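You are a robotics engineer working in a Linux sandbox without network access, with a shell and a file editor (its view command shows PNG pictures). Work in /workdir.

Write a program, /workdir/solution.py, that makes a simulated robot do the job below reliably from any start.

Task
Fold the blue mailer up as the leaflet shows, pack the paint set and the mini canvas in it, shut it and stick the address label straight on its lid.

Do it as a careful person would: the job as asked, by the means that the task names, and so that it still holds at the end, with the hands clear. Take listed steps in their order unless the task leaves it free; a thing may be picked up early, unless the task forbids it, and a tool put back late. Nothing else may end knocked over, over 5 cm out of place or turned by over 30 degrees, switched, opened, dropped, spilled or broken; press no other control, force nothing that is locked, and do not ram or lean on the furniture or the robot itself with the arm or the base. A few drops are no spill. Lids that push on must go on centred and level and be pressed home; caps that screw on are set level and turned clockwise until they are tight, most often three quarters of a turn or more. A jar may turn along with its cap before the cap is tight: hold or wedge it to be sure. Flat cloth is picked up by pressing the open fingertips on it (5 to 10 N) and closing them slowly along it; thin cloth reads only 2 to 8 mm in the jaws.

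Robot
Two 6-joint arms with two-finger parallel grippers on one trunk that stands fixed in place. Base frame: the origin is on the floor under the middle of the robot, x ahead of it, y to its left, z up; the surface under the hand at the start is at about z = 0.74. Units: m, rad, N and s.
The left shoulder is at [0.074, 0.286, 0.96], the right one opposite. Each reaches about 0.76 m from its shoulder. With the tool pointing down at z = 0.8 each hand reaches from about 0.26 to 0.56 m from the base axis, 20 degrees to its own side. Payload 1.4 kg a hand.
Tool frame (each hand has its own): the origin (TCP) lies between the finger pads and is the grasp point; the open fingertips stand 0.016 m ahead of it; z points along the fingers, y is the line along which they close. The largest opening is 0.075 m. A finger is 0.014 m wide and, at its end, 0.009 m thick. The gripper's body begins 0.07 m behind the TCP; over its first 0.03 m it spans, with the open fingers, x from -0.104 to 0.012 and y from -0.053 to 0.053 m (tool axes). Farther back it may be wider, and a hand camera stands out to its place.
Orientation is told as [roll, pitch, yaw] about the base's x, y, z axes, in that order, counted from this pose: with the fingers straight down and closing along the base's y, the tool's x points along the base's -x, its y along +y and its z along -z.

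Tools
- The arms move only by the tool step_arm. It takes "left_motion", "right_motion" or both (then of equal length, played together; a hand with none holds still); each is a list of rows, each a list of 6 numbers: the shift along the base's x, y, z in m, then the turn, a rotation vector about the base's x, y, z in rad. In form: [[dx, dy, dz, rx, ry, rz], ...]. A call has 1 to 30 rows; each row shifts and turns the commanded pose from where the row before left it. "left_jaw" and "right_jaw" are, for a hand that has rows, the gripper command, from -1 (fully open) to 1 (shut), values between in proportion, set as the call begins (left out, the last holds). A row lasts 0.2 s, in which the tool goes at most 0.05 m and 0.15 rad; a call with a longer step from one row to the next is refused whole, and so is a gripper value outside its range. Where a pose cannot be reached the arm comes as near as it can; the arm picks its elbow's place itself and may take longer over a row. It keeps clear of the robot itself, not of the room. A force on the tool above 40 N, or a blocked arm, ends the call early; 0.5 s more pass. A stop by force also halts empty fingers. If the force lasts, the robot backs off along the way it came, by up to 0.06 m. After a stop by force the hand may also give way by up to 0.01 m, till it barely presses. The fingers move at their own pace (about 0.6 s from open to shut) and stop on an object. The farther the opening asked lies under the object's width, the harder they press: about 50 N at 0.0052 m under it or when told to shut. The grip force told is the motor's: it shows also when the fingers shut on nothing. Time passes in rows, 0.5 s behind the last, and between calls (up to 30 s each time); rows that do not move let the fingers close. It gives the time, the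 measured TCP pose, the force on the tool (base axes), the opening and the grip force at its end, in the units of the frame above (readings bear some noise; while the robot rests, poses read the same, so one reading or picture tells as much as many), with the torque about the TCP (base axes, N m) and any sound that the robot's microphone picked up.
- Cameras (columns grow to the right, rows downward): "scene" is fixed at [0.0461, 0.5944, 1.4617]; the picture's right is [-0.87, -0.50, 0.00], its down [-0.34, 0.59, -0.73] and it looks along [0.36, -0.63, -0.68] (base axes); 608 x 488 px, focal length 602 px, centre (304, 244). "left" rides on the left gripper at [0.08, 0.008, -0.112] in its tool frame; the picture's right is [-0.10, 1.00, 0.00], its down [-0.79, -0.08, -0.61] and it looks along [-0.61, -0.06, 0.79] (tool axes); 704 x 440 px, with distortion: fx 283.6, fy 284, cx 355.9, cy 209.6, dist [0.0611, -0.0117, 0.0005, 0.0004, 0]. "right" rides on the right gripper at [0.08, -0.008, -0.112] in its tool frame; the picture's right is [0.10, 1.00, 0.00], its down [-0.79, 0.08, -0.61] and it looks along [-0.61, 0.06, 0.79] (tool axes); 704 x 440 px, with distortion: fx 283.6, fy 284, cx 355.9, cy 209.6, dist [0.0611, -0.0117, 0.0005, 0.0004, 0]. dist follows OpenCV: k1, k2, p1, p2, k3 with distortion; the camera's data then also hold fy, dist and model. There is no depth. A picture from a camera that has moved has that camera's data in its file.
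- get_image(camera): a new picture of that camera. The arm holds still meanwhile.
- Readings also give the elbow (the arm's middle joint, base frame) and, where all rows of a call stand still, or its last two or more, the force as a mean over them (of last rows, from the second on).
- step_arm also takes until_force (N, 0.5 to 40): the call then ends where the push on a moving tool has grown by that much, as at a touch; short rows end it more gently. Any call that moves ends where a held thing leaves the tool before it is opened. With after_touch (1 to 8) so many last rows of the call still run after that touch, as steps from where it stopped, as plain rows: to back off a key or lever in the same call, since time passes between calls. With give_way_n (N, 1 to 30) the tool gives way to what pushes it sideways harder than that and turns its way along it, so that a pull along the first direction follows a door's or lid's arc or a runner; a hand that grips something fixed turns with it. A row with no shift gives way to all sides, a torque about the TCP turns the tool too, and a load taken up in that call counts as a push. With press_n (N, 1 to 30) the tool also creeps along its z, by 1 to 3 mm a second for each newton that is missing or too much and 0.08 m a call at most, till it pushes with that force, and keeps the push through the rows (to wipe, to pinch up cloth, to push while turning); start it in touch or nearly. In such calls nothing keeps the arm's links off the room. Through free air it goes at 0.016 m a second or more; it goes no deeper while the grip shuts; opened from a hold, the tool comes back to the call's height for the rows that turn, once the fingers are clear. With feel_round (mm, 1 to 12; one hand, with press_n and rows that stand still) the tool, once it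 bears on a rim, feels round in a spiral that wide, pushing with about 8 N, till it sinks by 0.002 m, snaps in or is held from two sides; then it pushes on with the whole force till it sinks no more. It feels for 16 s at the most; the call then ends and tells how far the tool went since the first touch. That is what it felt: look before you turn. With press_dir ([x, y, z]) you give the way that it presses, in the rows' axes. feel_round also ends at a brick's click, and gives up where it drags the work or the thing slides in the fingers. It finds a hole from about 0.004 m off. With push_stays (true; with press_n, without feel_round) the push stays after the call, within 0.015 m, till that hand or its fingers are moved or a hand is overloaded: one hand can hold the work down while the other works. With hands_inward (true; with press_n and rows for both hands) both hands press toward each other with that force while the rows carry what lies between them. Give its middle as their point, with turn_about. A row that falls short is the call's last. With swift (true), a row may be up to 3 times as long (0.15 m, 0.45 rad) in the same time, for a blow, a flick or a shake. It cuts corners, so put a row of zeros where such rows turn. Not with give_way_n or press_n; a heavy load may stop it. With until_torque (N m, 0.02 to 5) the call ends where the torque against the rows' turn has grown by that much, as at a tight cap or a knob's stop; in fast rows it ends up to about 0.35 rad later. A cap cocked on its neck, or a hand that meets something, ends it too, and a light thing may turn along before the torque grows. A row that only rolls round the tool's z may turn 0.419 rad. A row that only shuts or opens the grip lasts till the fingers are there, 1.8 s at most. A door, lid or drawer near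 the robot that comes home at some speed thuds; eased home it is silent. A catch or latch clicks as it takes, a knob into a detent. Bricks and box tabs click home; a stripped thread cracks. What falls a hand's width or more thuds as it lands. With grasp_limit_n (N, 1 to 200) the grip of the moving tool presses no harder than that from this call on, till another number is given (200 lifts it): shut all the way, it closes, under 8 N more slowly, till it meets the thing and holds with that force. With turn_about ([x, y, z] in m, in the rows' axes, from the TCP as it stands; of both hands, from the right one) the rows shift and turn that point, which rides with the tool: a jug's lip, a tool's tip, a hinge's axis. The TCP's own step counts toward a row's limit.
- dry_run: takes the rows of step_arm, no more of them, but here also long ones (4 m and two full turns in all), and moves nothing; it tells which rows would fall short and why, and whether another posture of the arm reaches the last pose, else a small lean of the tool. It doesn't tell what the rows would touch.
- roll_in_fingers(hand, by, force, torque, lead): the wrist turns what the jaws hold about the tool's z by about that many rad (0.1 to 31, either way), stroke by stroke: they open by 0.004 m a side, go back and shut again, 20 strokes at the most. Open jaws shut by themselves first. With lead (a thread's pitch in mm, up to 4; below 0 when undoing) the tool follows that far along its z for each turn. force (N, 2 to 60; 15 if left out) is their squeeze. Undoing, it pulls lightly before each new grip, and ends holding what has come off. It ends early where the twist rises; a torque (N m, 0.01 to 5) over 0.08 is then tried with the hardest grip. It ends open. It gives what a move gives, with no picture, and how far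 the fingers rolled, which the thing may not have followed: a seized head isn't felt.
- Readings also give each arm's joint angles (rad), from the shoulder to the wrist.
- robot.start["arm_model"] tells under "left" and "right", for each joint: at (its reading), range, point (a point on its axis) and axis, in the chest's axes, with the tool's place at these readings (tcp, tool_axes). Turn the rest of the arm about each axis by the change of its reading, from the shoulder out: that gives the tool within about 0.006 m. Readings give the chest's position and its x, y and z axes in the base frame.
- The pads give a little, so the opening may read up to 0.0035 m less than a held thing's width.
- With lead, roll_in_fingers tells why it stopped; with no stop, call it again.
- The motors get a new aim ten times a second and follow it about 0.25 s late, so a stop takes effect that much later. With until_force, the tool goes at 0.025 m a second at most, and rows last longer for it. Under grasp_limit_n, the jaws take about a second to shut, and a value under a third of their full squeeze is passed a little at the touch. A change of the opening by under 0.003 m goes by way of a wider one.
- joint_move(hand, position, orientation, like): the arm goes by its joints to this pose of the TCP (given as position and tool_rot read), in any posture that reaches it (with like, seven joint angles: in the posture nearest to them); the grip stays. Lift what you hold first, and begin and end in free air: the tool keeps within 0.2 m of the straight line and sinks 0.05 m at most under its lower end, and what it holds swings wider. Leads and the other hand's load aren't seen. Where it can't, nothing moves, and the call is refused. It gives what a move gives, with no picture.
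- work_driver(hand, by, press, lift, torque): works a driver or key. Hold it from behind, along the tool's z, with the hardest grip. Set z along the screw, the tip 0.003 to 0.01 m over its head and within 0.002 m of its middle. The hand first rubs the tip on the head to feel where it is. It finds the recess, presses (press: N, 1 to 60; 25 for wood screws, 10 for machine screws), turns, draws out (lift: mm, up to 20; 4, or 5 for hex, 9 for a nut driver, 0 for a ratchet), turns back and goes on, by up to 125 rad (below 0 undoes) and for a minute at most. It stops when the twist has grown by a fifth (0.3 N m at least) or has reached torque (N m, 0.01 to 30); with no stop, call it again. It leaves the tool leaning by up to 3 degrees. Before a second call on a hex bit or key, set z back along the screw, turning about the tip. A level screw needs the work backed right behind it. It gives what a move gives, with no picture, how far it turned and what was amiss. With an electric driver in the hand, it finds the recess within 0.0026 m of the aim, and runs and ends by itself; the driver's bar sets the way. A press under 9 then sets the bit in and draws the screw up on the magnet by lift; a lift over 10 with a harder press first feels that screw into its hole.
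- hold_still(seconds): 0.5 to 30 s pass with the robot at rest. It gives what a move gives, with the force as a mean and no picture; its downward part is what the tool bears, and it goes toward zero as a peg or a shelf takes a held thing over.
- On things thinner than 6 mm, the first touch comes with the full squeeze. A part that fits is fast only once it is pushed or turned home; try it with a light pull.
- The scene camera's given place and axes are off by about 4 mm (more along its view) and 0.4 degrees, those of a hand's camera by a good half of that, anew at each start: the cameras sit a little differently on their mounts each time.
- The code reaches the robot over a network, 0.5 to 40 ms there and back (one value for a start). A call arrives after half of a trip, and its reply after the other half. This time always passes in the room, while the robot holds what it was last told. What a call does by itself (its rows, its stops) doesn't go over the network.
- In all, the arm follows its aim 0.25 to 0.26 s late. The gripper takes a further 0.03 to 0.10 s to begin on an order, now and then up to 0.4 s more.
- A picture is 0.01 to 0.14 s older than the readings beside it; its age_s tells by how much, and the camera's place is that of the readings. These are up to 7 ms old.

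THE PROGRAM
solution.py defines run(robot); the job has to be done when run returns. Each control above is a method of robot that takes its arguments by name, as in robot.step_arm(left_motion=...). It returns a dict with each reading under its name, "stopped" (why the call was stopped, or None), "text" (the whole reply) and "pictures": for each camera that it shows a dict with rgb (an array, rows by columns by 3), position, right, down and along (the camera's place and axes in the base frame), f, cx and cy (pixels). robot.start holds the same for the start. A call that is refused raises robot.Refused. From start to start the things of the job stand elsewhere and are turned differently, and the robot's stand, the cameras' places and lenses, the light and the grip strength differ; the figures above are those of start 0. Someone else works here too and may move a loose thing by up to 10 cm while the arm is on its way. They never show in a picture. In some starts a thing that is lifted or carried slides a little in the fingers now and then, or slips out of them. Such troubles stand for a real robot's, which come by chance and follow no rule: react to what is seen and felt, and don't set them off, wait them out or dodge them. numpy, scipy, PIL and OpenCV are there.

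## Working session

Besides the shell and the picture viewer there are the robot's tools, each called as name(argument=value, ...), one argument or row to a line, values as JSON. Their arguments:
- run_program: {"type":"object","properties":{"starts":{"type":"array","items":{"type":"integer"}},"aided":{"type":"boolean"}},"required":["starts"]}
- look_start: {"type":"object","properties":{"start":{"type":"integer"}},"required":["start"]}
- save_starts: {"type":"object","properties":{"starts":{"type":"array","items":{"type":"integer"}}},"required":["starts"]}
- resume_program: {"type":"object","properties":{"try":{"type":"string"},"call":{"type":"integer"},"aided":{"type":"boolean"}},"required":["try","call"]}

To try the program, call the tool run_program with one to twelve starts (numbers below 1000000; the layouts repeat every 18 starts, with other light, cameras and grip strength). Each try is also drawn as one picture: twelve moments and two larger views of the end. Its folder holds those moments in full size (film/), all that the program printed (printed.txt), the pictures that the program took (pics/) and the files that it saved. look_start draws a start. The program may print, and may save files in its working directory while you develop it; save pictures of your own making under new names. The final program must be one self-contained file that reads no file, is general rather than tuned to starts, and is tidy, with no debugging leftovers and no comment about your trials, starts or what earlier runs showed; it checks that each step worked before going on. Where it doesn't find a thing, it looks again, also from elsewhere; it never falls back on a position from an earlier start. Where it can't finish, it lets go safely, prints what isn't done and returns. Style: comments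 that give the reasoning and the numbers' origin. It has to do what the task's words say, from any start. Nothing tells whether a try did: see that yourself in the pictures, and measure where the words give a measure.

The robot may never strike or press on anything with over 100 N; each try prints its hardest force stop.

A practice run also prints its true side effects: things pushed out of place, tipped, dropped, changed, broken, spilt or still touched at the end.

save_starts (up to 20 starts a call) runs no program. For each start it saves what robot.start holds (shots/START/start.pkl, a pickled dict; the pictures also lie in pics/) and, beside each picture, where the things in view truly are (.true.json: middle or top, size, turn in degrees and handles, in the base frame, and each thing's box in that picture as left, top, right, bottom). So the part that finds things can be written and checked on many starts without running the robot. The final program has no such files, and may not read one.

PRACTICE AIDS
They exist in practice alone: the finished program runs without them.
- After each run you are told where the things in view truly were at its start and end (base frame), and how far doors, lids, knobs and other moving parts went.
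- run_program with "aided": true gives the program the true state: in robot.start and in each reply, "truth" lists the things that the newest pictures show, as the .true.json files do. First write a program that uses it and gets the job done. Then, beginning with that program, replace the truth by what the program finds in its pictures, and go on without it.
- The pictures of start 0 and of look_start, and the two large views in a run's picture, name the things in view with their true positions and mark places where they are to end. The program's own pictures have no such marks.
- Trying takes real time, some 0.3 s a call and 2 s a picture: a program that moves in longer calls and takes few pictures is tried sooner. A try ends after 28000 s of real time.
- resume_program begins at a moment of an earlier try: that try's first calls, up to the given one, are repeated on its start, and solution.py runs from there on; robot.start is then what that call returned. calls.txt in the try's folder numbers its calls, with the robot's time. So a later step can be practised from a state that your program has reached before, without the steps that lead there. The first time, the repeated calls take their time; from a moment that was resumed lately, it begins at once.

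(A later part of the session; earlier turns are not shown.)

```bash
cd /workdir; cat src/fold.py
```

```text
def straddle(crease, inner, lean, width, flip):
    """The hand with its jaws across a crease: the inner pad's tip at (outward, up), leaning inward by lean degrees."""
    R = rot(-math.radians(lean) * EY)
    return crease @ tool(np.array([inner[0], 0, inner[1]]) + R[:, 0] * width / 2, -R[:, 2], flip * R[:, 0])


def standing(crease, at, lean, width, flip, above=0.0):
    """The same with the inner finger standing on the card; as it leans it rolls onto its tip's far corner."""
    turn, thick = math.radians(lean), 0.0076
    inner = (at - thick * (1 - math.cos(turn)), CARD / 2 + above + thick * max(0, math.sin(turn)))
    return straddle(crease, inner, lean, width, flip)


SLANTS = [(0, 0)] + list(itertools.product(range(0, 360, 30), (12, 24, 35)))


def floor_holds(m, states, spots, slants=SLANTS, facings=range(0, 360, 45)):
    """Ways to hold the mailer down with shut fingertips, clear of the panels in all these states."""
    keys = list(itertools.product(spots, slants, facings))
    poses = np.array([m.touching(*spot, m.leaning(*slant, facing), 1) for spot, slant, facing in keys])
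    above = poses @ pose([0, 0, -0.1])
    gap = np.min([state.gap(placed(poses, upper(SHUT_HAND, 0.012))) for state in states]
                 + [m.gap(placed(poses @ pose([0, 0, -d]), SHUT_HAND)) for d in (0.03, 0.06, 0.1)], 0)
    return [Way([A, T], SHUT_HAND, key[1][1] * 1e-4 + max(0, 0.009 - g), key=key, presses=True)
            for A, T, key, g in zip(above, poses, keys, gap) if g > 0.005]


class Crease(Step):
    """Folds a flap of the flat blank with one hand.

    One finger holds the card down at the crease, the other takes the flap's cut edge by friction, and the hand
    rocks. Each stroke leaves the flap steeper, until the edge slides up the pad and the jaws shut on the flap.
    """
    ROCK = 42   # less gains too little a stroke against the card's spring-back

    def __init__(self, flap, length, places, goal=None, enough=57):
        self.flap, self.length, self.places, self.goal, self.enough = flap, length / 1000, places, goal, enough
        self.name = f"crease the {flap if isinstance(flap, str) else flap[0]} flap"

    def done(self, m, tries):
        return m.slope(self.flap) > (0.565 * (min(self.goal, 140) - 13) if self.goal and tries < 2 else self.enough)

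    def states(self, m):
        return [m, m.folded({self.flap: 90})]

    def ways(self, m):
        ways = []
        for along, flip in itertools.product(self.places, (1, -1)):
            C = m.crease(self.flap, along)
            poses = [standing(C, -0.01, 0, 0.075, flip, 0.075), standing(C, -0.004, 0, 0.075, flip),
                     standing(C, -0.004, self.ROCK, 0.075, flip), standing(C, -0.004, self.ROCK, 0, flip),
                     standing(C, -0.004, 0, 0, flip)]
            if self.goal:
                poses.append(standing(C, -0.048, 30, 0.04, flip))
            balls = [placed(T, upper(OPEN_HAND if k < 3 else SHUT_HAND, 0.03)) for k, T in enumerate(poses)]
            if m.gap(np.vstack(balls), [self.flap]) > 0.006:
                ways.append(Way(poses, OPEN_HAND, along=along, flip=flip))
        self.support = [1000 * apply(m.crease(self.flap, along), [out, 0, 0])[:2]
                        for along in self.places for out in (-0.015, 0.02)]
        return ways

    def run(self, bench, arm, way, *_):
        rig = bench.rig

        def aim(lean, width, force=0, above=0.0, at=-0.004):
            C = Mailer(bench.mailer.T).crease(self.flap, way.along)
            T = standing(C, at, lean, width, way.flip, above)
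            return arm.loaded(T, -force * EZ, apply(C, [at - 0.004, 0, CARD / 2]) if lean >= 0 else None)

        def rock(width, force):
            rig.move({arm: [aim(lean, width - 0.00012 * lean * (width > 0.01), force)
                            for lean in np.linspace(0, self.ROCK, 6)]}, speed=0.06)

        def come_back():
            rig.play({arm: [aim(self.ROCK, (arm.opening + 0.075) / 2, 10)] + [aim(self.ROCK, 0.075, 5)] * 2},
                     {arm: 0.075})
            rig.move({arm: [aim(self.ROCK, 0.075, 0, 0.004), aim(self.ROCK / 2, 0.075, 0, 0.006),
                            aim(0, 0.075, 0, 0.008)]}, speed=0.1)

        bench.travel(arm, bench.mailer.T @ way.poses[0], 0.075)
        for _ in range(7):
            rest = bench.mailer.slope(self.flap)
            width = self.length * math.cos(math.radians(rest)) + 0.004
            wide = min(0.075, width + 0.012)
            # On the flat card the outer finger must reach down to the table, 3 mm under the inner one.
            lean, at = -3.5 if rest < 10 else 0, -0.004 - (wide - width) / 2
            rig.move({arm: aim(lean, wide, 0, 0.008, at)}, speed=0.15, jaws={arm: wide})
            rig.move({arm: [aim(lean, wide, 0, -0.002, at), aim(lean, wide, 14, 0, at)]}, speed=0.08)
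            for _ in range(8):
                ask, before = min(width, arm.opening) - 0.012, arm.opening
                rig.play({arm: [aim(lean, (width + ask) / 2 if rest > 25 else width, 16)] * 2}, {arm: ask},
                         grasp_limit_n=11 if rest < 25 else 16)
                width = min(width + 0.004, arm.opening)
                if width < 0.7 * self.length or (arm.opening > before - 0.003 and arm.squeeze > 7):
                    break
            if width < 0.7 * self.length:
                for width in np.linspace(width, 0, 4)[1:]:
                    rig.play({arm: [aim(0, max(width, CARD), 10, at=-0.004 if width else -0.002)] * 2}, {arm: width},
                             grasp_limit_n=25)
                rock(CARD, 14)
                rig.move({arm: [aim(20, CARD, 10), aim(0, CARD, 2)]}, speed=0.1)
                rig.play({arm: [aim(0, 0.075, 0, above, -0.0375) for above in (0.002, 0.008, 0.008)]}, {arm: 0.075})
            else:
                rock(width, 20)
                come_back()
            bench.look(arm)
            if bench.mailer.slope(self.flap) > self.enough:
                break
        else:
            raise Trouble("a flap doesn't stay up")
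        if self.goal:
            self.fold_over(bench, arm, way)
        rig.move({arm: shifted(arm.aim, 0.075 * EZ)}, speed=0.15)
        bench.look(arm)

    def fold_over(self, bench, arm, way):
        """The inner finger holds the card down farther in, and the outer one pushes the flap over toward it."""
        rig, C = bench.rig, bench.mailer.crease(self.flap, way.along)
        rest = math.radians(bench.mailer.angles[self.flap])
        at = -min(0.048, 0.07 - self.length * math.cos(rest))
        hinge = np.array([at - 0.0076, CARD / 2])

        def aim(angle):
            """The outer fingertip on the flap, 0.035 m from the crease."""
            turn = math.radians(angle)
            tip = 0.035 * np.array([math.cos(turn), math.sin(turn)]) + CARD / 2 * np.array([math.sin(turn), -math.cos(turn)])
            chord = tip - hinge
            lean = math.atan2(chord[1], chord[0])
            width = np.linalg.norm(chord) - 0.0076
            T = standing(C, at, math.degrees(lean), width, way.flip)
            return arm.loaded(T, -14 * EZ, apply(C, [hinge[0], 0, hinge[1]])), width

        rig.move({arm: [standing(C, at, 0, 0.075, way.flip, 0.008), standing(C, at, 0, 0.075, way.flip, -0.002),
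                        arm.loaded(standing(C, at, 0, 0.075, way.flip), -12 * EZ)]}, speed=0.08, jaws={arm: 0.075})
        for angle in np.arange(self.goal, 80, -12)[::-1]:
            T, width = aim(angle)
            rig.move({arm: T}, speed=0.08, jaws={arm: width}, grasp_limit_n=40)
        rig.wait(8)
        for angle in (self.goal - 20, 120, 100):
            T, width = aim(angle)
            rig.move({arm: T}, speed=0.1, jaws={arm: width})
        rig.move({arm: standing(C, at, 5, 0.075, way.flip, 0.005)}, speed=0.1, jaws={arm: 0.075})


class BackWall(Step):
    """Lifts the lid by its flap, takes hold of the lid itself and pushes the back wall over with it."""
    name = "fold the back wall"
    support = [(0, 0), (0, 49), (0, -30)]
    LIFT = [(0, 90), (20, 68), (40, 46), (60, 24), (80, 0)]                # back wall, tuck flap
    PUSH = np.array([(80, 0), (92, -20), (105, -40), (120, -68), (138, -98), (160, -115)])   # back wall, lid
    GOAL = 138   # beyond this the ears' roots meet the side flaps

    def done(self, m, tries):
        return m.angles["back"] > 62

    def pushed(self, m, angle):
        return m.folded({"back": angle, "lid": np.interp(angle, *self.PUSH.T), "tuck": 0})

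    def states(self, m):
        return [m.folded({"back": b, "lid": 0, "tuck": t}) for b, t in self.LIFT] + [
            self.pushed(m, 110), self.pushed(m, self.GOAL), m.folded({"back": 76, "lid": -48, "tuck": 15})]

    def holds(self, m):
        # Only a slot is left between the two walls, so the fingers stand with their thin way across it.
        slants = [(math.degrees(math.atan2(v, u)), math.hypot(u, v)) for u in (-20, -10, 0, 10, 20) for v in (-15, -21)]
        return floor_holds(m, self.states(m), [("floor", u, v) for u in (-45, -25, 0, 25, 45) for v in (-8, -14, -20)], slants,
                           (0, 180))

    def ways(self, m):
        ways = []
        for u, flip, tilt in itertools.product((-25, 25), (1, -1), (0, -20, 20)):
            first = m.grasping("tuck", u, 210, flip, tilt)
            lift = [m.folded({"back": b, "lid": 0, "tuck": t}).grasping("tuck", u, 210, flip, tilt) for b, t in self.LIFT]
            push = [self.on_lid(m, b, u, 182, flip, tilt, bias) for b, bias in ((80, 22), (110, 0), (self.GOAL, 0))]
            last = self.released(m, u, 182, flip, tilt)
            poses = [shifted(first, -0.06 * first[:3, 2]), first] + lift[::2] + push + [shifted(last, -0.085 * last[:3, 2])]
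            if self.pushed(m, 110).gap(placed(push[1], AJAR_HAND), ["lid", "tuck"]) > 0.004:
                ways.append(Way(poses, AJAR_HAND, abs(tilt) * 1e-4, u=u, flip=flip, tilt=tilt))
        return ways

    def released(self, m, u, v, flip, tilt):
        return m.folded({"back": 88, "lid": -50}).grasping("lid", u, v, flip, tilt)

    def on_lid(self, m, angle, u, v, flip, tilt, bias=0):
        """The grasp on the lid; bias turns the hand so that it bends the lid backward."""
        m = self.pushed(m, angle)
        return turn_about(m.at("lid", 0, v + 10), m.way("lid", -1, 0, 0), math.radians(bias)) @ m.grasping(
            "lid", u, v, flip, tilt)

    def run(self, bench, arm, way, holder, hold):
        rig, m = bench.rig, bench.mailer
        how = (way.flip, way.tilt)
        bench.press(holder, hold, 16)
        bench.travel(arm, m.T @ way.poses[0], 0.03)
        rig.move({arm: m.T @ way.poses[1]}, speed=0.1)
        rig.grip({arm: 0}, grasp_limit_n=200)
        rig.move({arm: [m.folded({"back": b, "lid": 0, "tuck": t}).grasping("tuck", way.u, 210, *how)
                        for b, t in self.LIFT]}, speed=0.1)
        rig.grip({arm: 0.008})
        rig.move({arm: self.on_lid(m, 80, way.u, 182, *how)}, speed=0.06)
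        rig.grip({arm: 0})
        wall = 0.0592

        def tips():
            return apply(inv(m.crease("back")), tip_of(arm.now()))[[0, 2]]

        depth = np.linalg.norm(tips()) - wall + 0.001
        v = 108.2 + 1000 * depth

        def wall_angle():
            bend = math.acos(np.clip((tips() @ tips() - wall ** 2 - depth ** 2) / (2 * wall * depth), -1, 1))
            return math.degrees(math.atan2(*tips()[::-1]) + math.atan2(depth * math.sin(bend), wall + depth * math.cos(bend)))

        def aim(angle, bias=0):
            """With the load that the two creases put on the hand."""
            now = self.pushed(m, angle)
            bend = -now.angles["lid"]
            twist = crease_moment(0.157, bend)
            push = (crease_moment(0.17, angle) + twist) / wall * now.way("back", 0, 0, 1)
            return arm.loaded(self.on_lid(m, angle, way.u, v, *how, bias), 0.7 * push, now.at("lid", way.u, 108.2),
                              0.7 * twist * now.way("lid", -1, 0, 0))

        # Wall and lid are in line and could give either way: pull them taut and bend the lid back first.
        taut = -0.004 * self.on_lid(m, 80, way.u, v, *how)[:3, 2]
        rig.move({arm: [shifted(self.on_lid(m, 80, way.u, v, *how, bias), taut) for bias in (0, 22)]}, speed=0.08)
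        angle = 122
        rig.move({arm: [aim(92, 18), aim(105, 10), aim(angle, 3)]}, speed=0.06)
        for _ in range(6):
            if wall_angle() > self.GOAL - 1.5:
                break
            angle = min(angle + 0.8 * (self.GOAL - wall_angle()), 150)
            rig.move({arm: [aim(angle)] * 2}, speed=0.06)
        rig.wait(8)
        rig.move({arm: [self.on_lid(m, angle, way.u, v, *how) for angle in (130, 110)]
                  + [self.released(m, way.u, v, *how)]}, speed=0.08)
        rig.grip({arm: 0.02})
        rig.move({arm: shifted(arm.aim, -0.085 * arm.aim[:3, 2])}, speed=0.15)
        bench.let_go(holder)
        bench.look(arm)


def side_holds(m, states, side):
    """Holds at the far end from the side that is being worked on."""
    spot = (("outer", -side), -side * 118, 0) if m.angles["outer", -side] < 8 else ("floor", -side * 45, -5)
    slants = [(0, 0)] + [(90 + side * (90 + turn), lean) for turn in (-50, 0, 50) for lean in (14, 26)]
    return floor_holds(m, states, [spot], slants)


class Ear(Step):
    """Pushes an ear round its upright crease with the shut fingers."""
    # Low down and half way out: pushed higher up, the ear would bend its wall open again.
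    OUT, UP, GOAL = 29, 9, 140

    def __init__(self, wall, side):
        self.ear, self.side, self.name = (wall + " ear", side), side, f"turn a {wall} ear in"
        self.spot = (side * (85 + self.OUT), (49 + self.UP) * (1 if wall == "back" else -1))

    def done(self, m, tries):
        return m.angles[self.ear] > 60

    def pushing(self, m, angle, axes):
        return m.folded({self.ear: angle}).touching(self.ear, *self.spot, axes, level=True)

    def holds(self, m):
        return side_holds(m, [m], self.side)

    def ways(self, m):
        ways, start = [], m.angles[self.ear] - 16
        last = m.folded({self.ear: self.GOAL})
        for slant, facing in itertools.product(SLANTS, range(0, 360, 30)):
            axes = m.leaning(*slant, facing)
            # At the end of the stroke it must be the fingertips that touch, not the fingers higher up.
            if np.linalg.norm(tip_of(self.pushing(m, self.GOAL, axes)) - last.at(self.ear, *self.spot)) < 0.011:
                poses = [self.pushing(m, angle, axes) for angle in (start, 25, 62, 100, self.GOAL)]
                poses = np.array([poses[0] @ pose([0, 0, -0.08])] + poses + [poses[2] @ pose([0, 0, -0.08])])
                gap = min(m.gap(placed(poses, upper(SHUT_HAND, 0.004)), [self.ear]).min(),
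                          m.gap(placed(poses[0] @ pose([0, 0, 0.04]), SHUT_HAND)) + 0.003)
                if gap > 0.003:
                    ways.append(Way(poses, SHUT_HAND, max(0, 0.008 - gap), slant=slant, facing=facing))
        return sorted(ways, key=lambda way: way.cost + 1e-4 * way.slant[1])[:24]

    def run(self, bench, arm, way, holder, hold):
        rig, m = bench.rig, bench.mailer
        axes = m.leaning(*way.slant, way.facing)
        bench.press(holder, hold, 16)
        bench.travel(arm, m.T @ way.poses[0], 0)
        rig.move({arm: m.T @ way.poses[1]}, speed=0.08)
        rig.move({arm: [self.pushing(m, angle, axes) for angle in np.linspace(m.angles[self.ear], self.GOAL, 8)]},
                 speed=0.07)
        rig.wait(4)
        rig.move({arm: [self.pushing(m, angle, axes) for angle in (120, 100, 80, 62)]}, speed=0.08)
        rig.move({arm: m.T @ way.poses[-1]}, speed=0.15)
        bench.let_go(holder)
        bench.look(arm)


def with_side(m, side, outer, slope):
    """The mailer with an outer wall at one angle and the inner wall at another slope."""
    # The narrow strip on top hardly bends until the inner wall bears on the ears.
    top = np.interp(slope - outer, [0, 135, 180], [0, 12, 65])
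    return m.folded({("outer", side): outer, ("top", side): top, ("inner", side): slope - outer - top})


class OuterWall(Step):
    """Lifts an outer wall off the table by its inner wall, so that a finger gets under it."""
    name = "raise a side wall"
    LIFT = [(0, 80), (20, 86), (40, 94), (60, 104), (80, 115)]   # outer wall, slope of the inner wall

    def __init__(self, side):
        self.side = side

    def done(self, m, tries):
        return m.angles["outer", self.side] > 25

    def states(self, m):
        return [m, with_side(m, self.side, *self.LIFT[-1])]

    def holds(self, m):
        return side_holds(m, self.states(m), self.side)

    def ways(self, m):
        ways, inner = [], ("inner", self.side)
        for v, flip, tilt in itertools.product((-15, 15), (1, -1), (0, -20, 20)):
            states = [with_side(m, self.side, *at) for at in [(0, 65)] + self.LIFT + [(40, 90)]]
            poses = [state.grasping(inner, self.side * 188, v, flip, tilt) for state in states]
            poses = np.array([poses[0] @ pose([0, 0, -0.05])] + poses + [poses[-1] @ pose([0, 0, -0.05])])
            own = [(part, self.side) for part in ("outer", "top", "inner")]
            gap = min(m.gap(placed(poses, AJAR_HAND), own).min(), m.gap(placed(poses[:2], OPEN_HAND), own).min())
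            if gap > 0.006:
                ways.append(Way(poses, AJAR_HAND, abs(tilt) * 1e-4))
        return ways

    def run(self, bench, arm, way, holder, hold):
        rig, poses = bench.rig, list(bench.mailer.T @ way.poses)
        bench.press(holder, hold, 16)
        bench.travel(arm, poses[0], 0.075)
        rig.move({arm: poses[1]}, speed=0.1)
        rig.play({arm: [arm.aim] * 8}, {arm: 0}, grasp_limit_n=40)
        rig.move({arm: poses[2:-2]}, speed=0.08)
        rig.move({arm: poses[-2]}, speed=0.1)
        rig.grip({arm: 0.03})
        rig.move({arm: poses[-1]}, speed=0.15)
        bench.let_go(holder)
        bench.look(arm)


class RollOver(Step):
    """One finger tips the inner wall over, the other gets under the outer wall, and the jaws shut on both."""
    name = "roll a side wall over"
    REACH = 38   # mm down the inner wall that its finger pushes
    CLOSE = [(65, 175, 38), (90, 185, 28), (90, 205, 22), (90, 225, 15), (90, 245, 8), (90, 270, 0)]   # outer, slope, lean

    def __init__(self, side):
        self.side = side

    def done(self, m, tries):
        return m.slope(("inner", self.side)) > 245

    def states(self, m):
        return [m, with_side(m, self.side, 90, 180)]

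    def holds(self, m):
        return side_holds(m, self.states(m), self.side)

    def jaws(self, m, v, flip, outer, slope, lean, width=None):
        """The hand's pose and opening with one finger on the inner wall and the other at the outer wall."""
        s = self.side
        m = with_side(m, s, outer, slope)
        R = m.crease(("outer", s))[:3, :3] @ rot(math.radians(lean) * EY)
        out, up, face = R[:, 0], R[:, 2], m.way(("inner", s), 0, 0, -1)
        tip = m.at(("inner", s), s * (154.1 + self.REACH), v, 0) + 0.0076 * max(0, out @ face) * face
        if width is None:
            wall = np.array([m.at(("outer", s), s * u, v, 0) - tip for u in np.linspace(100, 148.8, 25)])
            width = (wall @ out)[wall @ up >= min(0, (wall @ up).max())].max()
        return tool(tip + out * width / 2, -up, flip * out), width

    def stroke(self, m, v, flip):
        outer, slope = m.angles["outer", self.side], m.slope(("inner", self.side))
        width = self.jaws(m, v, flip, outer + 5, 168, 45)[1] + 0.005
        keys = [(outer, slope - 22, 45, width), (outer, (slope + 168) / 2, 45, width), (outer + 5, 168, 45, width)]
        return [self.jaws(m, v, flip, *key) for key in keys + self.CLOSE]

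    def ways(self, m):
        ways = []
        own = [(part, self.side) for part in ("outer", "top", "inner", "front ear", "back ear")]
        for v, flip in itertools.product((-18, 0, 18), (1, -1)):
            stroke = self.stroke(m, v, flip)
            poses = [T for T, _ in stroke]
            gap = min(m.gap(placed(T, hand_shape(width)), own) for T, width in stroke)
            if gap > 0.003:
                poses = [poses[0] @ pose([0, 0, -0.03])] + poses + [poses[-1] @ pose([0, 0, -0.06])]
                ways.append(Way(poses, hand_shape(0.045), max(0, 0.01 - gap), v=v, flip=flip))
        return ways

    def run(self, bench, arm, way, holder, hold):
        rig, m = bench.rig, bench.mailer
        stroke = self.stroke(m, way.v, way.flip)
        bench.press(holder, hold, 16)
        bench.travel(arm, m.T @ way.poses[0], stroke[0][1])
        for T, width in stroke:
            rig.move({arm: T}, speed=0.05, jaws={arm: width}, grasp_limit_n=25)
            debug_look(bench, arm, round(width * 1000))
        rig.grip({arm: 0}, grasp_limit_n=15)
        debug_look(bench, arm, 'squeezed')
        rig.move({arm: shifted(arm.aim, -0.008 * EZ)}, speed=0.02)
        debug_look(bench, arm, 'down')
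        rig.grip({arm: 0.03})
        debug_look(bench, arm, 'open')
        rig.move({arm: m.T @ way.poses[-1]}, speed=0.1)
        bench.let_go(holder)
        bench.look(arm)
```

```bash
cd /workdir; cat src/see.py src/blank.py src/survey.py; cat fs.py tr.py pv.py lg.py; cat build.py
```

```text
class Camera:
    """A picture with its lens, and the pose (columns: right, down, along) it was taken from."""

    def __init__(self, picture):
        self.rgb = np.asarray(picture["rgb"])
        self.f = np.array([picture["f"], picture.get("fy", picture["f"])])
        # The given centre counts from the picture's corner, numpy from the first pixel's middle.
        self.centre = np.array([picture["cx"], picture["cy"]]) - 0.5
        self.dist = np.array(picture.get("dist", np.zeros(5)), float)
        axes = np.array([picture["right"], picture["down"], picture["along"]], float).T
        self.T = pose(picture["position"], Rotation.from_matrix(axes).as_matrix())
        self.given, self.arm = self.T, None
        f = self.rgb.astype(np.float32)
        self.blue = (f[..., 2] - f[..., 0]) / (f[..., 2] + f[..., 0] + 20)
        self.chroma = f[..., 2] - f[..., 0]

    def project(self, points, T=None):
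        T = self.T if T is None else T
        p = (np.asarray(points, float) - T[:3, 3]) @ T[:3, :3]
        z = np.maximum(p[..., 2], 1e-3)
        x, y = p[..., 0] / z, p[..., 1] / z
        k1, k2, p1, p2, k3 = self.dist
        r2 = np.minimum(x * x + y * y, 3.0)   # the polynomial holds inside the picture only
        g = 1 + r2 * (k1 + r2 * (k2 + r2 * k3))
        out = np.stack([x * g + 2 * p1 * x * y + p2 * (r2 + 2 * x * x),
                        y * g + p1 * (r2 + 2 * y * y) + 2 * p2 * x * y], -1)
        return out * self.f + self.centre

    def rays(self, pixels):
        K = np.array([[self.f[0], 0, self.centre[0]], [0, self.f[1], self.centre[1]], [0, 0, 1]])
        p = cv2.undistortPoints(np.asarray(pixels, float).reshape(-1, 1, 2), K, self.dist).reshape(-1, 2)
        return np.c_[p, np.ones(len(p))] @ self.T[:3, :3].T

    def on_plane(self, pixels, z):
        d = self.rays(pixels)
        return self.T[:3, 3] + d * ((z - self.T[2, 3]) / d[:, 2])[:, None]

    def inside(self, pixels, border=2):
        h, w = self.rgb.shape[:2]
        return ((pixels[..., 0] > border) & (pixels[..., 0] < w - 1 - border)
                & (pixels[..., 1] > border) & (pixels[..., 1] < h - 1 - border))


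def sample(image, pixels):
    p = np.asarray(pixels, np.float32)
    flat = p.reshape(-1, p.shape[-2], 2) if p.ndim > 2 else p[None]
    out = cv2.remap(image, flat[..., 0], flat[..., 1], cv2.INTER_LINEAR, borderMode=cv2.BORDER_REPLICATE)
    return out.reshape(p.shape[:-1] + image.shape[2:])


CARD = 0.003
# The right half of the blank's outline (mm): x along the floor, y towards the lid.
HALF_OUTLINE = np.array([
    (0, -98), (7, -101), (10, -108.2), (85, -108.2), (88, -105.6), (105.6, -104.4), (131, -89.8), (131, -55),
    (128, -52), (131, -50.3), (149.4, -50.3), (149.4, -46), (154, -46), (212, -43), (212, -9), (215, -7),
    (215, 7), (212, 9), (212, 43), (154, 46), (149.4, 46), (149.4, 50.3), (131, 50.3), (128, 52), (131, 55),
    (131, 89.8), (105.6, 104.4), (88, 105.6), (85, 108.2), (79, 109.5), (90, 113.2), (103, 121.2), (116, 134.3),
    (128, 150), (128, 177.4), (79.8, 195.4), (79.4, 202.5), (73.6, 203), (73.7, 235), (71, 243), (66.3, 249.3),
    (59.6, 253.5), (52, 255.3), (0, 255.3)]) / 1000
OUTLINE = np.vstack([HALF_OUTLINE, (HALF_OUTLINE * [-1, 1])[-2:0:-1]])


def edge_points(polygon, step=0.004, shortest=0.012):
    """Points along a counter-clockwise polygon, clear of its corners, and their outward normals."""
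    points, normals = [], []
    for a, b in zip(polygon, np.roll(polygon, -1, 0)):
        length = np.linalg.norm(b - a)
        if length >= shortest:
            t = (b - a) / length
            for s in np.linspace(0.003, length - 0.003, int((length - 0.006) / step) + 1):
                points.append([*(a + t * s), 0])
                normals.append([t[1], -t[0], 0])
    return np.array(points), np.array(normals)


RIM, RIM_NORMALS = edge_points(OUTLINE)


def match_rim(camera, T, blank, reach):
    """Where the flat blank's rim shows against the table, up to reach pixels from where it is expected.

    Gives the rim's points (blank frame), the pixels found and the direction in which each was sought.
    """
    normals = RIM_NORMALS @ blank[:3, :3].T
    # Where the cut face is turned to the camera, its lower edge borders on the table.
    facing = ((T[:3, 3] - apply(blank, RIM)) * normals).sum(1) > 0
    local = RIM + np.where(facing, 0, CARD)[:, None] * EZ
    points = apply(blank, local)
    p = camera.project(points, T)
    t = camera.project(points + 0.001 * np.cross(EZ, normals), T) - p
    n = np.c_[t[:, 1], -t[:, 0]]
    n /= np.linalg.norm(n, axis=1)[:, None] + 1e-9
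    n *= np.sign(((camera.project(points + 0.001 * normals, T) - p) * n).sum(1))[:, None]
    s = np.arange(-reach - 4, reach + 4.01, 0.5)
    pixels = p[:, None] + s[None, :, None] * n[:, None]
    blue, chroma = sample(camera.blue, pixels), sample(camera.chroma, pixels)
    good = (blue[:, :-16] > 0.22) & (blue[:, 16:] < -0.03) & camera.inside(pixels[:, 8:-8], 4)
    drop = (chroma[:, 6:-10] - chroma[:, 10:-6]) * good
    best = np.argmax(drop * (1 - 0.3 * np.abs(s[8:-8]) / reach), 1)
    ok = good[np.arange(len(best)), best]
    window = best[:, None] + np.arange(2, 15)
    weight = np.maximum(-np.diff(np.take_along_axis(chroma, window, 1)), 0) ** 2
    offset = (weight * (s[window][:, :-1] + 0.25)).sum(1) / (weight.sum(1) + 1e-6)
    return local[ok], (p + offset[:, None] * n)[ok], n[ok]


def card_evidence(camera):
    """+1 where the picture shows blue card, -1 where it shows the table, else 0."""
    return (camera.blue > 0.22).astype(np.float32) - (camera.blue < -0.03)


def table_map(camera, image, cell, corner, shape, z=TABLE):
    """An image as seen from straight above; rows run along x, columns along y."""
    points = np.dstack([*(np.indices(shape) * cell + np.reshape(corner, (2, 1, 1))), np.full(shape, z)])
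    pixels = camera.project(points)
    seen = camera.inside(pixels) & ((points - camera.T[:3, 3]) @ camera.T[:3, 2] > 0.05)
    return (sample(image, pixels).T * seen.T).T


def find_blank(cameras):
    """The flat blank's pose to within a centimetre or two, and how well it fits (0 to 1)."""
    cell, corner, half = 0.006, np.array([-0.2, -0.7]), 48
    evidence = sum(table_map(c, card_evidence(c), cell, corner, (200, 234)) for c in cameras)
    evidence = np.clip(evidence, -1, 1)
    best = (0.0, None)
    for yaw in np.radians(np.arange(0, 360, 3)):
        inside = np.zeros((2 * half + 1,) * 2, np.uint8)
        corners = (OUTLINE @ rot(yaw * EZ)[:2, :2].T / cell + half)[:, ::-1]
        cv2.fillPoly(inside, [np.round(corners * 16).astype(np.int32)], 1, shift=4)
        # Card inside the outline counts for it, card in a band round it against it.
        template = 2.0 * inside - cv2.dilate(inside, np.ones((9, 9)))
        score = cv2.matchTemplate(evidence, template.astype(np.float32), cv2.TM_CCORR) / np.abs(template).sum()
        at = np.unravel_index(score.argmax(), score.shape)
        if score[at] > best[0]:
            best = (score[at], on_table(*(corner + (np.array(at) + half) * cell), yaw))
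    return best[1], best[0]


GRID = np.array([(x, y, 0) for x in np.arange(-0.24, 0.24, 0.01) for y in np.arange(-0.14, 0.29, 0.01)])
GRID_SIGN = np.array([cv2.pointPolygonTest(OUTLINE.astype(np.float32), (x, y), False) for x, y, _ in GRID])


def locate_camera(camera, blank, doubt):
    """The camera's pose against the flat blank, with its covariance; None if too little of the rim shows.

    The pose that the camera comes with may be off by doubt (rad).
    """
    evidence = cv2.GaussianBlur(card_evidence(camera), (0, 0), 2)
    points = apply(blank, GRID)

    def overlap(T):
        pixels = camera.project(points, T)
        return (sample(evidence, pixels) * camera.inside(pixels)) @ GRID_SIGN

    T = camera.T
    for span in (doubt, doubt / 3):
        turns = itertools.product(np.linspace(-span, span, 7), np.linspace(-span, span, 7), (-span / 2, 0, span / 2))
        T = max((T @ pose(axes=rot(turn)) for turn in turns), key=overlap)
    for reach in (14, 9, 5, 3, 2):
        local, pixels, normals = match_rim(camera, T, blank, reach)
        if len(local) < 60:
            return None
        # The seventh unknown is how far blur makes the card seem to spread (pixels).
        x, errors, information = least_squares(
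            lambda x: np.r_[((camera.project(apply(blank, local), nudged(T, x[:6])) - pixels) * normals).sum(1) + x[6],
                            8 * (x[6] + 0.55)], np.zeros(7), 1e-6, reach / 5, 2)
        T = nudged(T, x[:6])
    camera.dbg=(x[6],np.median(np.abs(errors)),len(errors))
    if np.median(np.abs(errors)) > 0.6:
        return None
    # The rim's errors go together along each edge, so a pixel each; the rest is the joints' play.
    return inv(blank) @ T, np.linalg.inv(information)[:6, :6] + np.diag([0.0003] * 3 + [0.001] * 3) ** 2


def parked(arm):
    """Out of the cameras' way, above everything that stands on the table."""
    return pose([0.25, arm.side * 0.42, 0.98], DOWN)


def attitude(arm, yaw=0, outward=0, back=0):
    """Tool axes: turned inward by yaw, the wrist then leaning to its own side and to the robot (degrees)."""
    lean = np.radians([-arm.side * outward, -back, 0])
    return rot(lean) @ rot(np.radians(-arm.side * yaw) * EZ) @ DOWN


# The attitudes span those in which the hands later work; every other one is taken from higher up.
SURVEY_ATTITUDES = [(0, 0, 0), (0, 25, -15), (0, 45, 0), (-45, 35, 0), (-70, 15, 10), (-45, 0, 0), (0, -20, 10),
                    (0, 0, 35), (45, 30, 25), (85, 0, 30), (90, 35, 0), (90, 0, 0), (45, 15, -20), (40, 0, 0)]


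def survey_pose(arm, lens, blank, axes, clearance):
    """The pose in this attitude from which the hand's camera sees most of the blank's rim."""
    height = TABLE + clearance - (OPEN_HAND[:, :3] @ axes.T)[:, 2].min()
    rim = apply(blank, RIM[::4])
    # The leaflet stands just behind the blank.
    farthest = max(0.50, rim[:, 0].max())
    options = []
    for x, y in itertools.product(np.arange(0.22, 0.47, 0.03), np.arange(-0.08, 0.27, 0.03)):
        T = pose([x, arm.side * y, height], axes)
        shape = placed(T, OPEN_HAND)
        if shape[:, 0].max() < farthest and gap_to_box(shape, *PLATE) > 0.04:
            pixels = lens.project(rim, T @ arm.mount)
            # The gripper hides the picture's lower half; a view from nearer the middle is sharper.
            seen = lens.inside(pixels, 15) & (pixels[:, 1] < 250)
            options.append((-seen.mean() + 0.5 * np.linalg.norm(T[:2, 3] - rim[:, :2].mean(0)), x, y, T))
    for *_, T in sorted(options)[:25]:
        if arm.kin.margin(arm.kin.posture(T)) > 0.08:
            return T
    return None


def fit_calibration(rig, sightings, blank):
    """Both arms' calibrations and the blank's pose, from camera poses that were seen against the blank."""
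    arms = list(rig.arms.values())
    size = len(Arm.SPREAD)
    weights = {id(c): c.arm.weight(c.q) for c, _, _ in sightings if c.arm}
    whiten = [np.linalg.inv(np.linalg.cholesky(covariance)) for _, _, covariance in sightings]

    def unpack(z):
        fixes = {arm: Arm.USUAL + Arm.SPREAD * z[3 + k * size:3 + (k + 1) * size] for k, arm in enumerate(arms)}
        return on_table(*(np.r_[blank[:2, 3], yaw_of(blank)] + 0.05 * z[:3])), fixes

    def errors(z):
        place, fixes = unpack(z)
        out = [z]
        for (camera, seen, _), W in zip(sightings, whiten):
            arm, T = camera.arm, camera.given
            if arm:
                T = arm.correction(camera.q, fixes[arm], weights[id(camera)]) @ camera.reading @ arm.lens(fixes[arm])
            d = inv(place @ seen) @ T
            out.append(W @ np.r_[d[:3, 3], cv2.Rodrigues(d[:3, :3])[0].ravel()])
        return np.concatenate(out)

    z, left_over, _ = least_squares(errors, np.zeros(3 + 2 * size), 1e-3, 4.0, 3)
    place, fixes = unpack(z)
    for arm in arms:
        command = arm.solve(arm.aim)[0]
        arm.fix = fixes[arm]
        arm.aim = arm.correction(arm.q) @ command
    return place, left_over[len(z):].reshape(-1, 6)


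def calibrate(rig):
    """Finds the flat blank and uses it as the target on which both arms are calibrated."""
    arms = list(rig.arms.values())
    cameras = [Camera(p) for p in rig.robot.start["pictures"].values()]
    rig.swing({arm: parked(arm) for arm in arms})
    scene = rig.look("scene")
    blank, quality = find_blank(cameras + [scene])
    if quality < 0.5:
        raise Trouble("the flat mailer isn't to be seen")
    sightings = []
    found = locate_camera(scene, blank, 0.02)
    if found:
        sightings.append((scene, found[0], found[1] + np.diag([0.004, 0.004, 0.008, 0.007, 0.007, 0.007]) ** 2))
    for arm in arms:
        lens = Camera(rig.robot.start["pictures"][arm.hand])
        for k, angles in enumerate(SURVEY_ATTITUDES):
            # 0.1 m clears the label feeder, the tallest thing near the blank.
            T = survey_pose(arm, lens, blank, attitude(arm, *angles), 0.15 - 0.05 * (k % 4 > 0))
            if T is None:
                print('no pose',arm.hand,angles)
                continue
            rig.swing({arm: T})
            camera = rig.look(arm.hand)
            found = locate_camera(camera, blank, 0.12)
            if found:
                sightings.append((camera, *found))
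        rig.swing({arm: parked(arm)})
    blank, errors = fit_calibration(rig, sightings, blank)
    return blank, sightings
exec(open('lg.py').read())
L=load(sys.argv[1])
for i,(n,k,r) in enumerate(L):
    if r.get('stopped'):
        for n,k,r in L[max(1,i-3):i+2]:
            if n!='step_arm': continue
            h='left' if 'left_motion' in k else 'right'
            print(r['n'],h,len(k[h+'_motion']),{a:(round(b,2) if isinstance(b,float) else b) for a,b in k.items() if 'motion' not in a},np.sum(k[h+'_motion'],0)[:3]*1000,r[h+'_ft_force'],r[h+'_opening'],r[h+'_gripper_force'],r[h+'_position'],(r['stopped'] or '')[:70])
exec(open('lg.py').read())
L=load(sys.argv[1]); a,b=int(sys.argv[2]),int(sys.argv[3])
for n,k,r in L[1:]:
    if a<=r['n']<=b:
        if n=='step_arm':
            h='left' if 'left_motion' in k else 'right'
            print(r['n'],h[0],len(k[h+'_motion']),{a:(round(b,2) if isinstance(b,float) else b) for a,b in k.items() if 'motion' not in a},np.array(r[h+'_position'])*1000,np.round(r[h+'_ft_force']),round(r[h+'_opening']*1000,1),(r['stopped'] or '')[:60])
        else: print(r['n'],n,k)
exec(open('lg.py').read())
# pv.py run idx... : pictures counted from the end (negative) 
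L=load(sys.argv[1]); P=[(r['n'],c,p['rgb']) for n,k,r in L[1:] for c,p in r.get('pictures',{}).items()]
ims=[P[int(i)][2] for i in sys.argv[2:]]; print([P[int(i)][:2] for i in sys.argv[2:]]); grid(ims,2)
import pickle,sys,glob
exec(''.join(open(f'/workdir/src/{m.strip()}.py').read() for m in open('/workdir/src/ORDER')))
np.set_printoptions(precision=2,suppress=True,linewidth=200)
def load(run):
    L=pickle.load(open(f'/workdir/runs/{run}/log.pkl','rb'))
    for n,k,r in L:
        for c,p in r.get('pictures',{}).items():
            if p['rgb'].ndim<3: p['rgb']=cv2.imdecode(p['rgb'],1)
    return L
def grid(ims,cols,name='/workdir/pics/z.png'):
    h=max(i.shape[0] for i in ims); w=max(i.shape[1] for i in ims)
    ims=[np.pad(i,((0,h-i.shape[0]),(0,w-i.shape[1]),(0,0))) for i in ims]
    while len(ims)%cols: ims.append(ims[0]*0)
    cv2.imwrite(name,np.vstack([np.hstack(ims[i:i+cols]) for i in range(0,len(ims),cols)])[...,::-1])
import sys,pickle,base64
# build.py exp.py [run mark]
mods=[l.strip() for l in open('src/ORDER')]
s=''.join(open(f'src/{m}.py').read() for m in mods)
s+='\nN0=0\nSTATE=None\n'+open('src/dev.py').read()
if len(sys.argv)>2:
    m=pickle.load(open(f'runs/{sys.argv[2]}/marks.pkl','rb'))[sys.argv[3]]
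    s+=f"\nSTATE=pickle.loads(base64.b64decode({base64.b64encode(pickle.dumps(m))!r}))\nN0={m['n']}\n"
    print('resume',sys.argv[2],m['n'])
s+=open(sys.argv[1]).read()
compile(s,'solution.py','exec')
open('solution.py','w').write(s)
```

```bash
cd /workdir; ./o 062 | tail -40; python3 fs.py 062_start10 | tail -40; ls runs | tail; ls runs/058_start10 runs/036_start10
```

```text
## runs/062_start10
anchor right [-1.54 5.49 10. ]
 look fw=47 [0.301, -0.066] -14.0 
-- crease the front flap right {'cost': 0.0, 'along': -30, 'flip': 1} None
 look [0.301, -0.068] -14.0 
 look [0.301, -0.069] -14.0 
 look [0.302, -0.069] -13.0 
!! stopped in row 2 (right hand): the force on the tool passed its limit at 40 N (the readings are from after the stop); the commanded pose is now the measured one
 look [0.303, -0.067] -13.0 
-- crease the front flap right {'cost': 0.0, 'along': -30, 'flip': 1} None
!! stopped in row 2 (right hand): the force on the tool passed its limit at 40 N (the readings are from after the stop); the commanded pose is now the measured one
 look [0.303, -0.066] -13.0 
-- crease the front flap right {'cost': 0.0, 'along': -30, 'flip': 1} None
 look [0.303, -0.066] -13.0 
 look [0.303, -0.067] -13.0 
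 look [0.302, -0.07] -13.0 
 look [0.301, -0.073] -14.0 
!! stopped in row 2 (right hand): the force on the tool passed its limit at 40 N (the readings are from after the stop); the commanded pose is now the measured one
 look [0.301, -0.073] -13.0 
-- crease the front flap right {'cost': 0.0, 'along': -30, 'flip': 1} None
 look [0.302, -0.075] -14.0 
 look fw=49 [0.302, -0.075] -13.0 
 look [0.303, -0.074] -13.0 
 look [0.304, -0.072] -13.0 
 look [0.305, -0.069] -12.0 
 look [0.305, -0.07] -12.0 
!! stopped in row 2 (right hand): the force on the tool passed its limit at 40 N (the readings are from after the stop); the commanded pose is now the measured one
 look [0.306, -0.068] -12.0 
Traceback (most recent call last):
 File "solution.py", line 1726, in run
 try: main(rec)
 File "solution.py", line 1772, in main
 b.do(creases()); keep(b,'b')
 File "solution.py", line 1215, in do
 raise Trouble("it didn't work to " + step.name)
<run_path>.Trouble: it didn't work to crease the front flap
325 right 2 {'right_jaw': 0.18, 'grasp_limit_n': 16} [-0.12 -0.52  0.01] [0.8, -0.8, 21.7] 0.032 2.7 [0.3469, -0.0233, 0.7566] 
326 right 2 {'right_jaw': 0.43, 'grasp_limit_n': 25} [-2.52 -6.33  5.68] [-1.0, -0.6, 16.1] 0.0217 0.0 [0.3475, -0.028, 0.7573] 
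327 right 2 {'right_jaw': 0.72, 'grasp_limit_n': 25} [-1.42 -5.94  0.03] [4.5, 3.4, 14.7] 0.0161 0.0 [0.3464, -0.03, 0.7577] 
328 right 2 {'right_jaw': 1.0, 'grasp_limit_n': 25} [-0.56 -2.37 -0.03] [-2.3, -2.0, 1.2] 0.0 0.2 [0.3441, -0.0333, 0.7596] stopped in row 2 (right hand): the force on the tool passed its limit 
339 right 2 {'right_jaw': 0.1, 'grasp_limit_n': 16} [ 0.36  1.51 -0.02] [3.8, -1.3, 22.0] 0.0365 6.7 [0.3467, -0.0182, 0.7567] 
340 right 2 {'right_jaw': 0.35, 'grasp_limit_n': 25} [-2.58 -6.62  5.75] [3.4, 2.0, 13.7] 0.0258 1.5 [0.3467, -0.023, 0.7578] 
341 right 2 {'right_jaw': 0.68, 'grasp_limit_n': 25} [-1.62 -6.78  0.03] [-1.2, -0.4, 13.2] 0.0122 2.7 [0.3457, -0.0291, 0.7574] 
342 right 2 {'right_jaw': 1.0, 'grasp_limit_n': 25} [-0.76 -3.2  -0.02] [-1.7, -1.0, 1.9] 0.0022 0.1 [0.3445, -0.03, 0.7594] stopped in row 2 (right hand): the force on the tool passed its limit 
394 right 2 {} [  1.71  -2.95 -20.96] [0.4, 0.3, 17.2] 0.0542 0.1 [0.349, -0.0224, 0.7573] 
395 right 2 {'right_jaw': 0.17, 'grasp_limit_n': 16} [-1.05 -5.58 -2.01] [3.7, -3.5, 28.3] 0.0468 4.0 [0.3475, -0.0248, 0.7569] 
396 right 2 {'right_jaw': 0.07, 'grasp_limit_n': 16} [ 0.57  2.23 -0.03] [-1.0, -2.9, 20.5] 0.0367 4.2 [0.3468, -0.0263, 0.757] 
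397 right 2 {'right_jaw': 0.35, 'grasp_limit_n': 25} [-2.88 -7.05  5.62] [-3.1, -1.9, 3.0] 0.0294 0.0 [0.3469, -0.0267, 0.759] stopped in row 2 (right hand): the force on the tool passed its limit 
473 right 2 {'right_jaw': 0.1, 'grasp_limit_n': 16} [ 0.44  1.99 -0.02] [0.3, -1.0, 20.7] 0.0351 5.9 [0.3484, -0.0212, 0.757] 
474 right 2 {'right_jaw': 0.38, 'grasp_limit_n': 25} [-2.51 -7.28  5.72] [3.2, 3.2, 14.6] 0.0243 0.1 [0.3492, -0.0257, 0.7576] 
475 right 2 {'right_jaw': 0.69, 'grasp_limit_n': 25} [-1.44 -6.54  0.03] [3.2, 1.5, 14.8] 0.0129 0.2 [0.348, -0.0305, 0.7575] 
476 right 2 {'right_jaw': 1.0, 'grasp_limit_n': 25} [-0.64 -2.95 -0.02] [-2.1, -1.8, 1.4] 0.0 0.0 [0.346, -0.033, 0.7594] stopped in row 2 (right hand): the force on the tool passed its limit 
053_start10
054_start10
055_start10
056_start10
057_start10
058_start10
059_start10
060_start10
061_start10
062_start10
runs/036_start10:
calls.txt
film.png
log.pkl
marks.pkl
out.txt
printed.txt
solution.py

runs/058_start10:
calls.txt
film.png
marks.pkl
out.txt
printed.txt
solution.py
```

```bash
cd /workdir; ls runs/062_start10; python3 tr.py 062_start10 286 330 | head -60; python3 pv.py 062_start10 0 1 2 3
```

```text
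calls.txt
film
film.png
log.pkl
out.txt
pics
printed.txt
solution.py
287 joint_move {'hand': 'right', 'position': [0.4671, -0.2169, 0.8488], 'orientation': [0.016999999999999904, 0.007000000000000117, 2.094], 'like': [0.309, 0.609, 0.0, 1.557, 0.991, 1.581, -1.784]}
288 get_image {'camera': 'scene'}
289 r 18 {'right_jaw': -1.0} [352.   -5.8 835. ] [-4. -5.  1.] 74.8 
290 r 3 {'right_jaw': -0.5} [348.1 -12.3 769.4] [-0. -0.  2.] 56.0 
291 r 2 {} [347.8 -14.2 757.2] [-1. -0. 19.] 55.9 
292 r 2 {'right_jaw': 0.14, 'grasp_limit_n': 16} [345.3 -18.9 757.1] [-2. -1. 20.] 39.3 
293 r 2 {'right_jaw': 0.3, 'grasp_limit_n': 25} [345.6 -22.6 757.8] [ 3.  2. 13.] 27.9 
294 r 2 {'right_jaw': 0.65, 'grasp_limit_n': 25} [343.8 -29.3 757.5] [-0.  0. 13.] 13.6 
295 r 2 {'right_jaw': 1.0, 'grasp_limit_n': 25} [343.3 -32.7 757.5] [ 3.  3. 13.] 0.0 
296 r 8 {} [340.9 -43.  750.9] [-1.  5. 11.] 0.0 
297 r 6 {} [342.8 -33.6 759.1] [-3. -3.  1.] 0.0 
298 r 3 {'right_jaw': -1.0} [343.5 -31.6 766.7] [ 3.  2. -2.] 74.7 
299 get_image {'camera': 'right'}
300 r 1 {'right_jaw': -0.49} [347.7 -16.2 768.4] [-4. -4.  1.] 59.1 
301 r 2 {} [346.9 -17.1 757.4] [ 4.  4. 16.] 55.8 
302 r 2 {'right_jaw': 0.15, 'grasp_limit_n': 16} [345.2 -22.  756.8] [ 0. -2. 20.] 41.8 
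303 r 2 {'right_jaw': 0.21, 'grasp_limit_n': 16} [345.1 -23.  756.8] [-1. -3. 20.] 31.2 
304 r 2 {'right_jaw': 0.45, 'grasp_limit_n': 25} [345.3 -26.8 757.6] [ 3.  2. 13.] 21.0 
305 r 2 {'right_jaw': 0.72, 'grasp_limit_n': 25} [344.6 -31.1 757.5] [ 2.  1. 14.] 10.1 
306 r 2 {'right_jaw': 1.0, 'grasp_limit_n': 25} [343.8 -33.3 757.3] [ 3.  2. 14.] 0.1 
307 r 8 {} [342.2 -45.1 750.8] [-2.  5. 12.] 0.1 
308 r 6 {} [343.3 -34.8 759.1] [-4. -4.  2.] 0.1 
309 r 3 {'right_jaw': -1.0} [343.1 -32.8 766. ] [ 3.  2. -2.] 74.9 
310 get_image {'camera': 'right'}
311 r 1 {'right_jaw': -0.48} [348.2 -17.6 768.2] [-5. -4.  1.] 55.5 
312 r 2 {} [347.6 -18.2 757.1] [ 4.  0. 20.] 55.5 
313 r 2 {'right_jaw': 0.16, 'grasp_limit_n': 16} [346.1 -22.2 756.8] [ 0. -3. 22.] 42.7 
314 r 2 {'right_jaw': 0.18, 'grasp_limit_n': 16} [346.1 -22.  756.7] [ 2.  1. 23.] 32.1 
315 r 2 {'right_jaw': 0.43, 'grasp_limit_n': 25} [347.  -26.8 757.7] [ 1.  1. 12.] 21.6 
316 r 2 {'right_jaw': 0.71, 'grasp_limit_n': 25} [346.  -28.9 757.6] [ 2.  3. 12.] 15.3 
317 r 2 {'right_jaw': 1.0, 'grasp_limit_n': 25} [344.7 -34.5 757.3] [ 4.  2. 14.] 0.1 
318 r 8 {} [342.5 -46.8 751.1] [ 1.  5. 11.] 0.1 
319 r 6 {} [343.2 -36.9 759.4] [-2. -2.  1.] 0.1 
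320 r 3 {'right_jaw': -1.0} [344.7 -34.9 765.8] [ 4.  3. -3.] 74.8 
321 get_image {'camera': 'right'}
322 r 1 {'right_jaw': -0.48} [349.1 -18.2 766.9] [ 4.  3. -1.] 55.0 
323 r 2 {} [348.5 -18.9 756.9] [ 4.  2. 22.] 55.0 
324 r 2 {'right_jaw': 0.16, 'grasp_limit_n': 16} [347.1 -23.  756.6] [ 1. -2. 24.] 42.6 
325 r 2 {'right_jaw': 0.18, 'grasp_limit_n': 16} [346.9 -23.3 756.6] [ 1. -1. 22.] 32.0 
326 r 2 {'right_jaw': 0.43, 'grasp_limit_n': 25} [347.5 -28.  757.3] [-1. -1. 16.] 21.7 
327 r 2 {'right_jaw': 0.72, 'grasp_limit_n': 25} [346.4 -30.  757.7] [ 4.  3. 15.] 16.1 
328 r 2 {'right_jaw': 1.0, 'grasp_limit_n': 25} [344.1 -33.3 759.6] [-2. -2.  1.] 0.0 stopped in row 2 (right hand): the force on the tool passed 
329 joint_move {'hand': 'left', 'position': [0.2515, 0.4227, 0.981], 'orientation': [0.0, -0.03299999999999992, 0.023], 'like': [-0.492, -0.052, 0.0, 1.866, 1.297, 1.555, -0.469]}
330 joint_move {'hand': 'right', 'position': [0.3443, -0.0334, 0.7595], 'orientation': [-0.028999999999999984, 0.02300000000000013, -0.22300000000000003], 'like': [0.665, 0.831, 0.0, 1.567, 0.78, 1.571, 0.888]}
[(288, 'scene'), (299, 'right'), (310, 'right'), (321, 'right')]
```

View /workdir/pics/z.png

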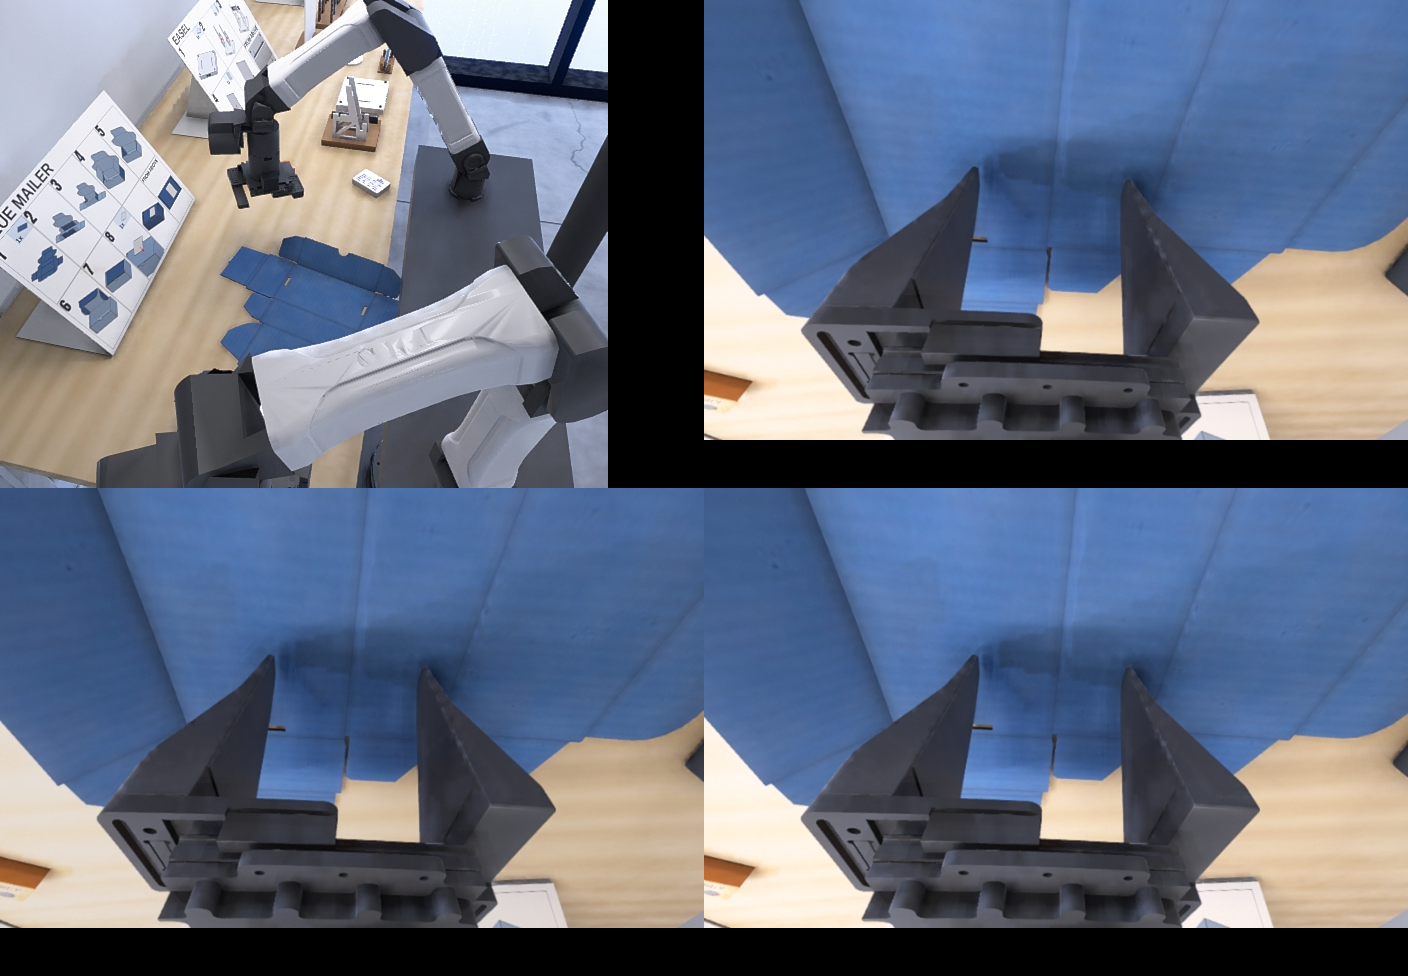

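```bash
cd /workdir; ./b e40 036_start10 a
```

```text
resume 036_start10 69
```

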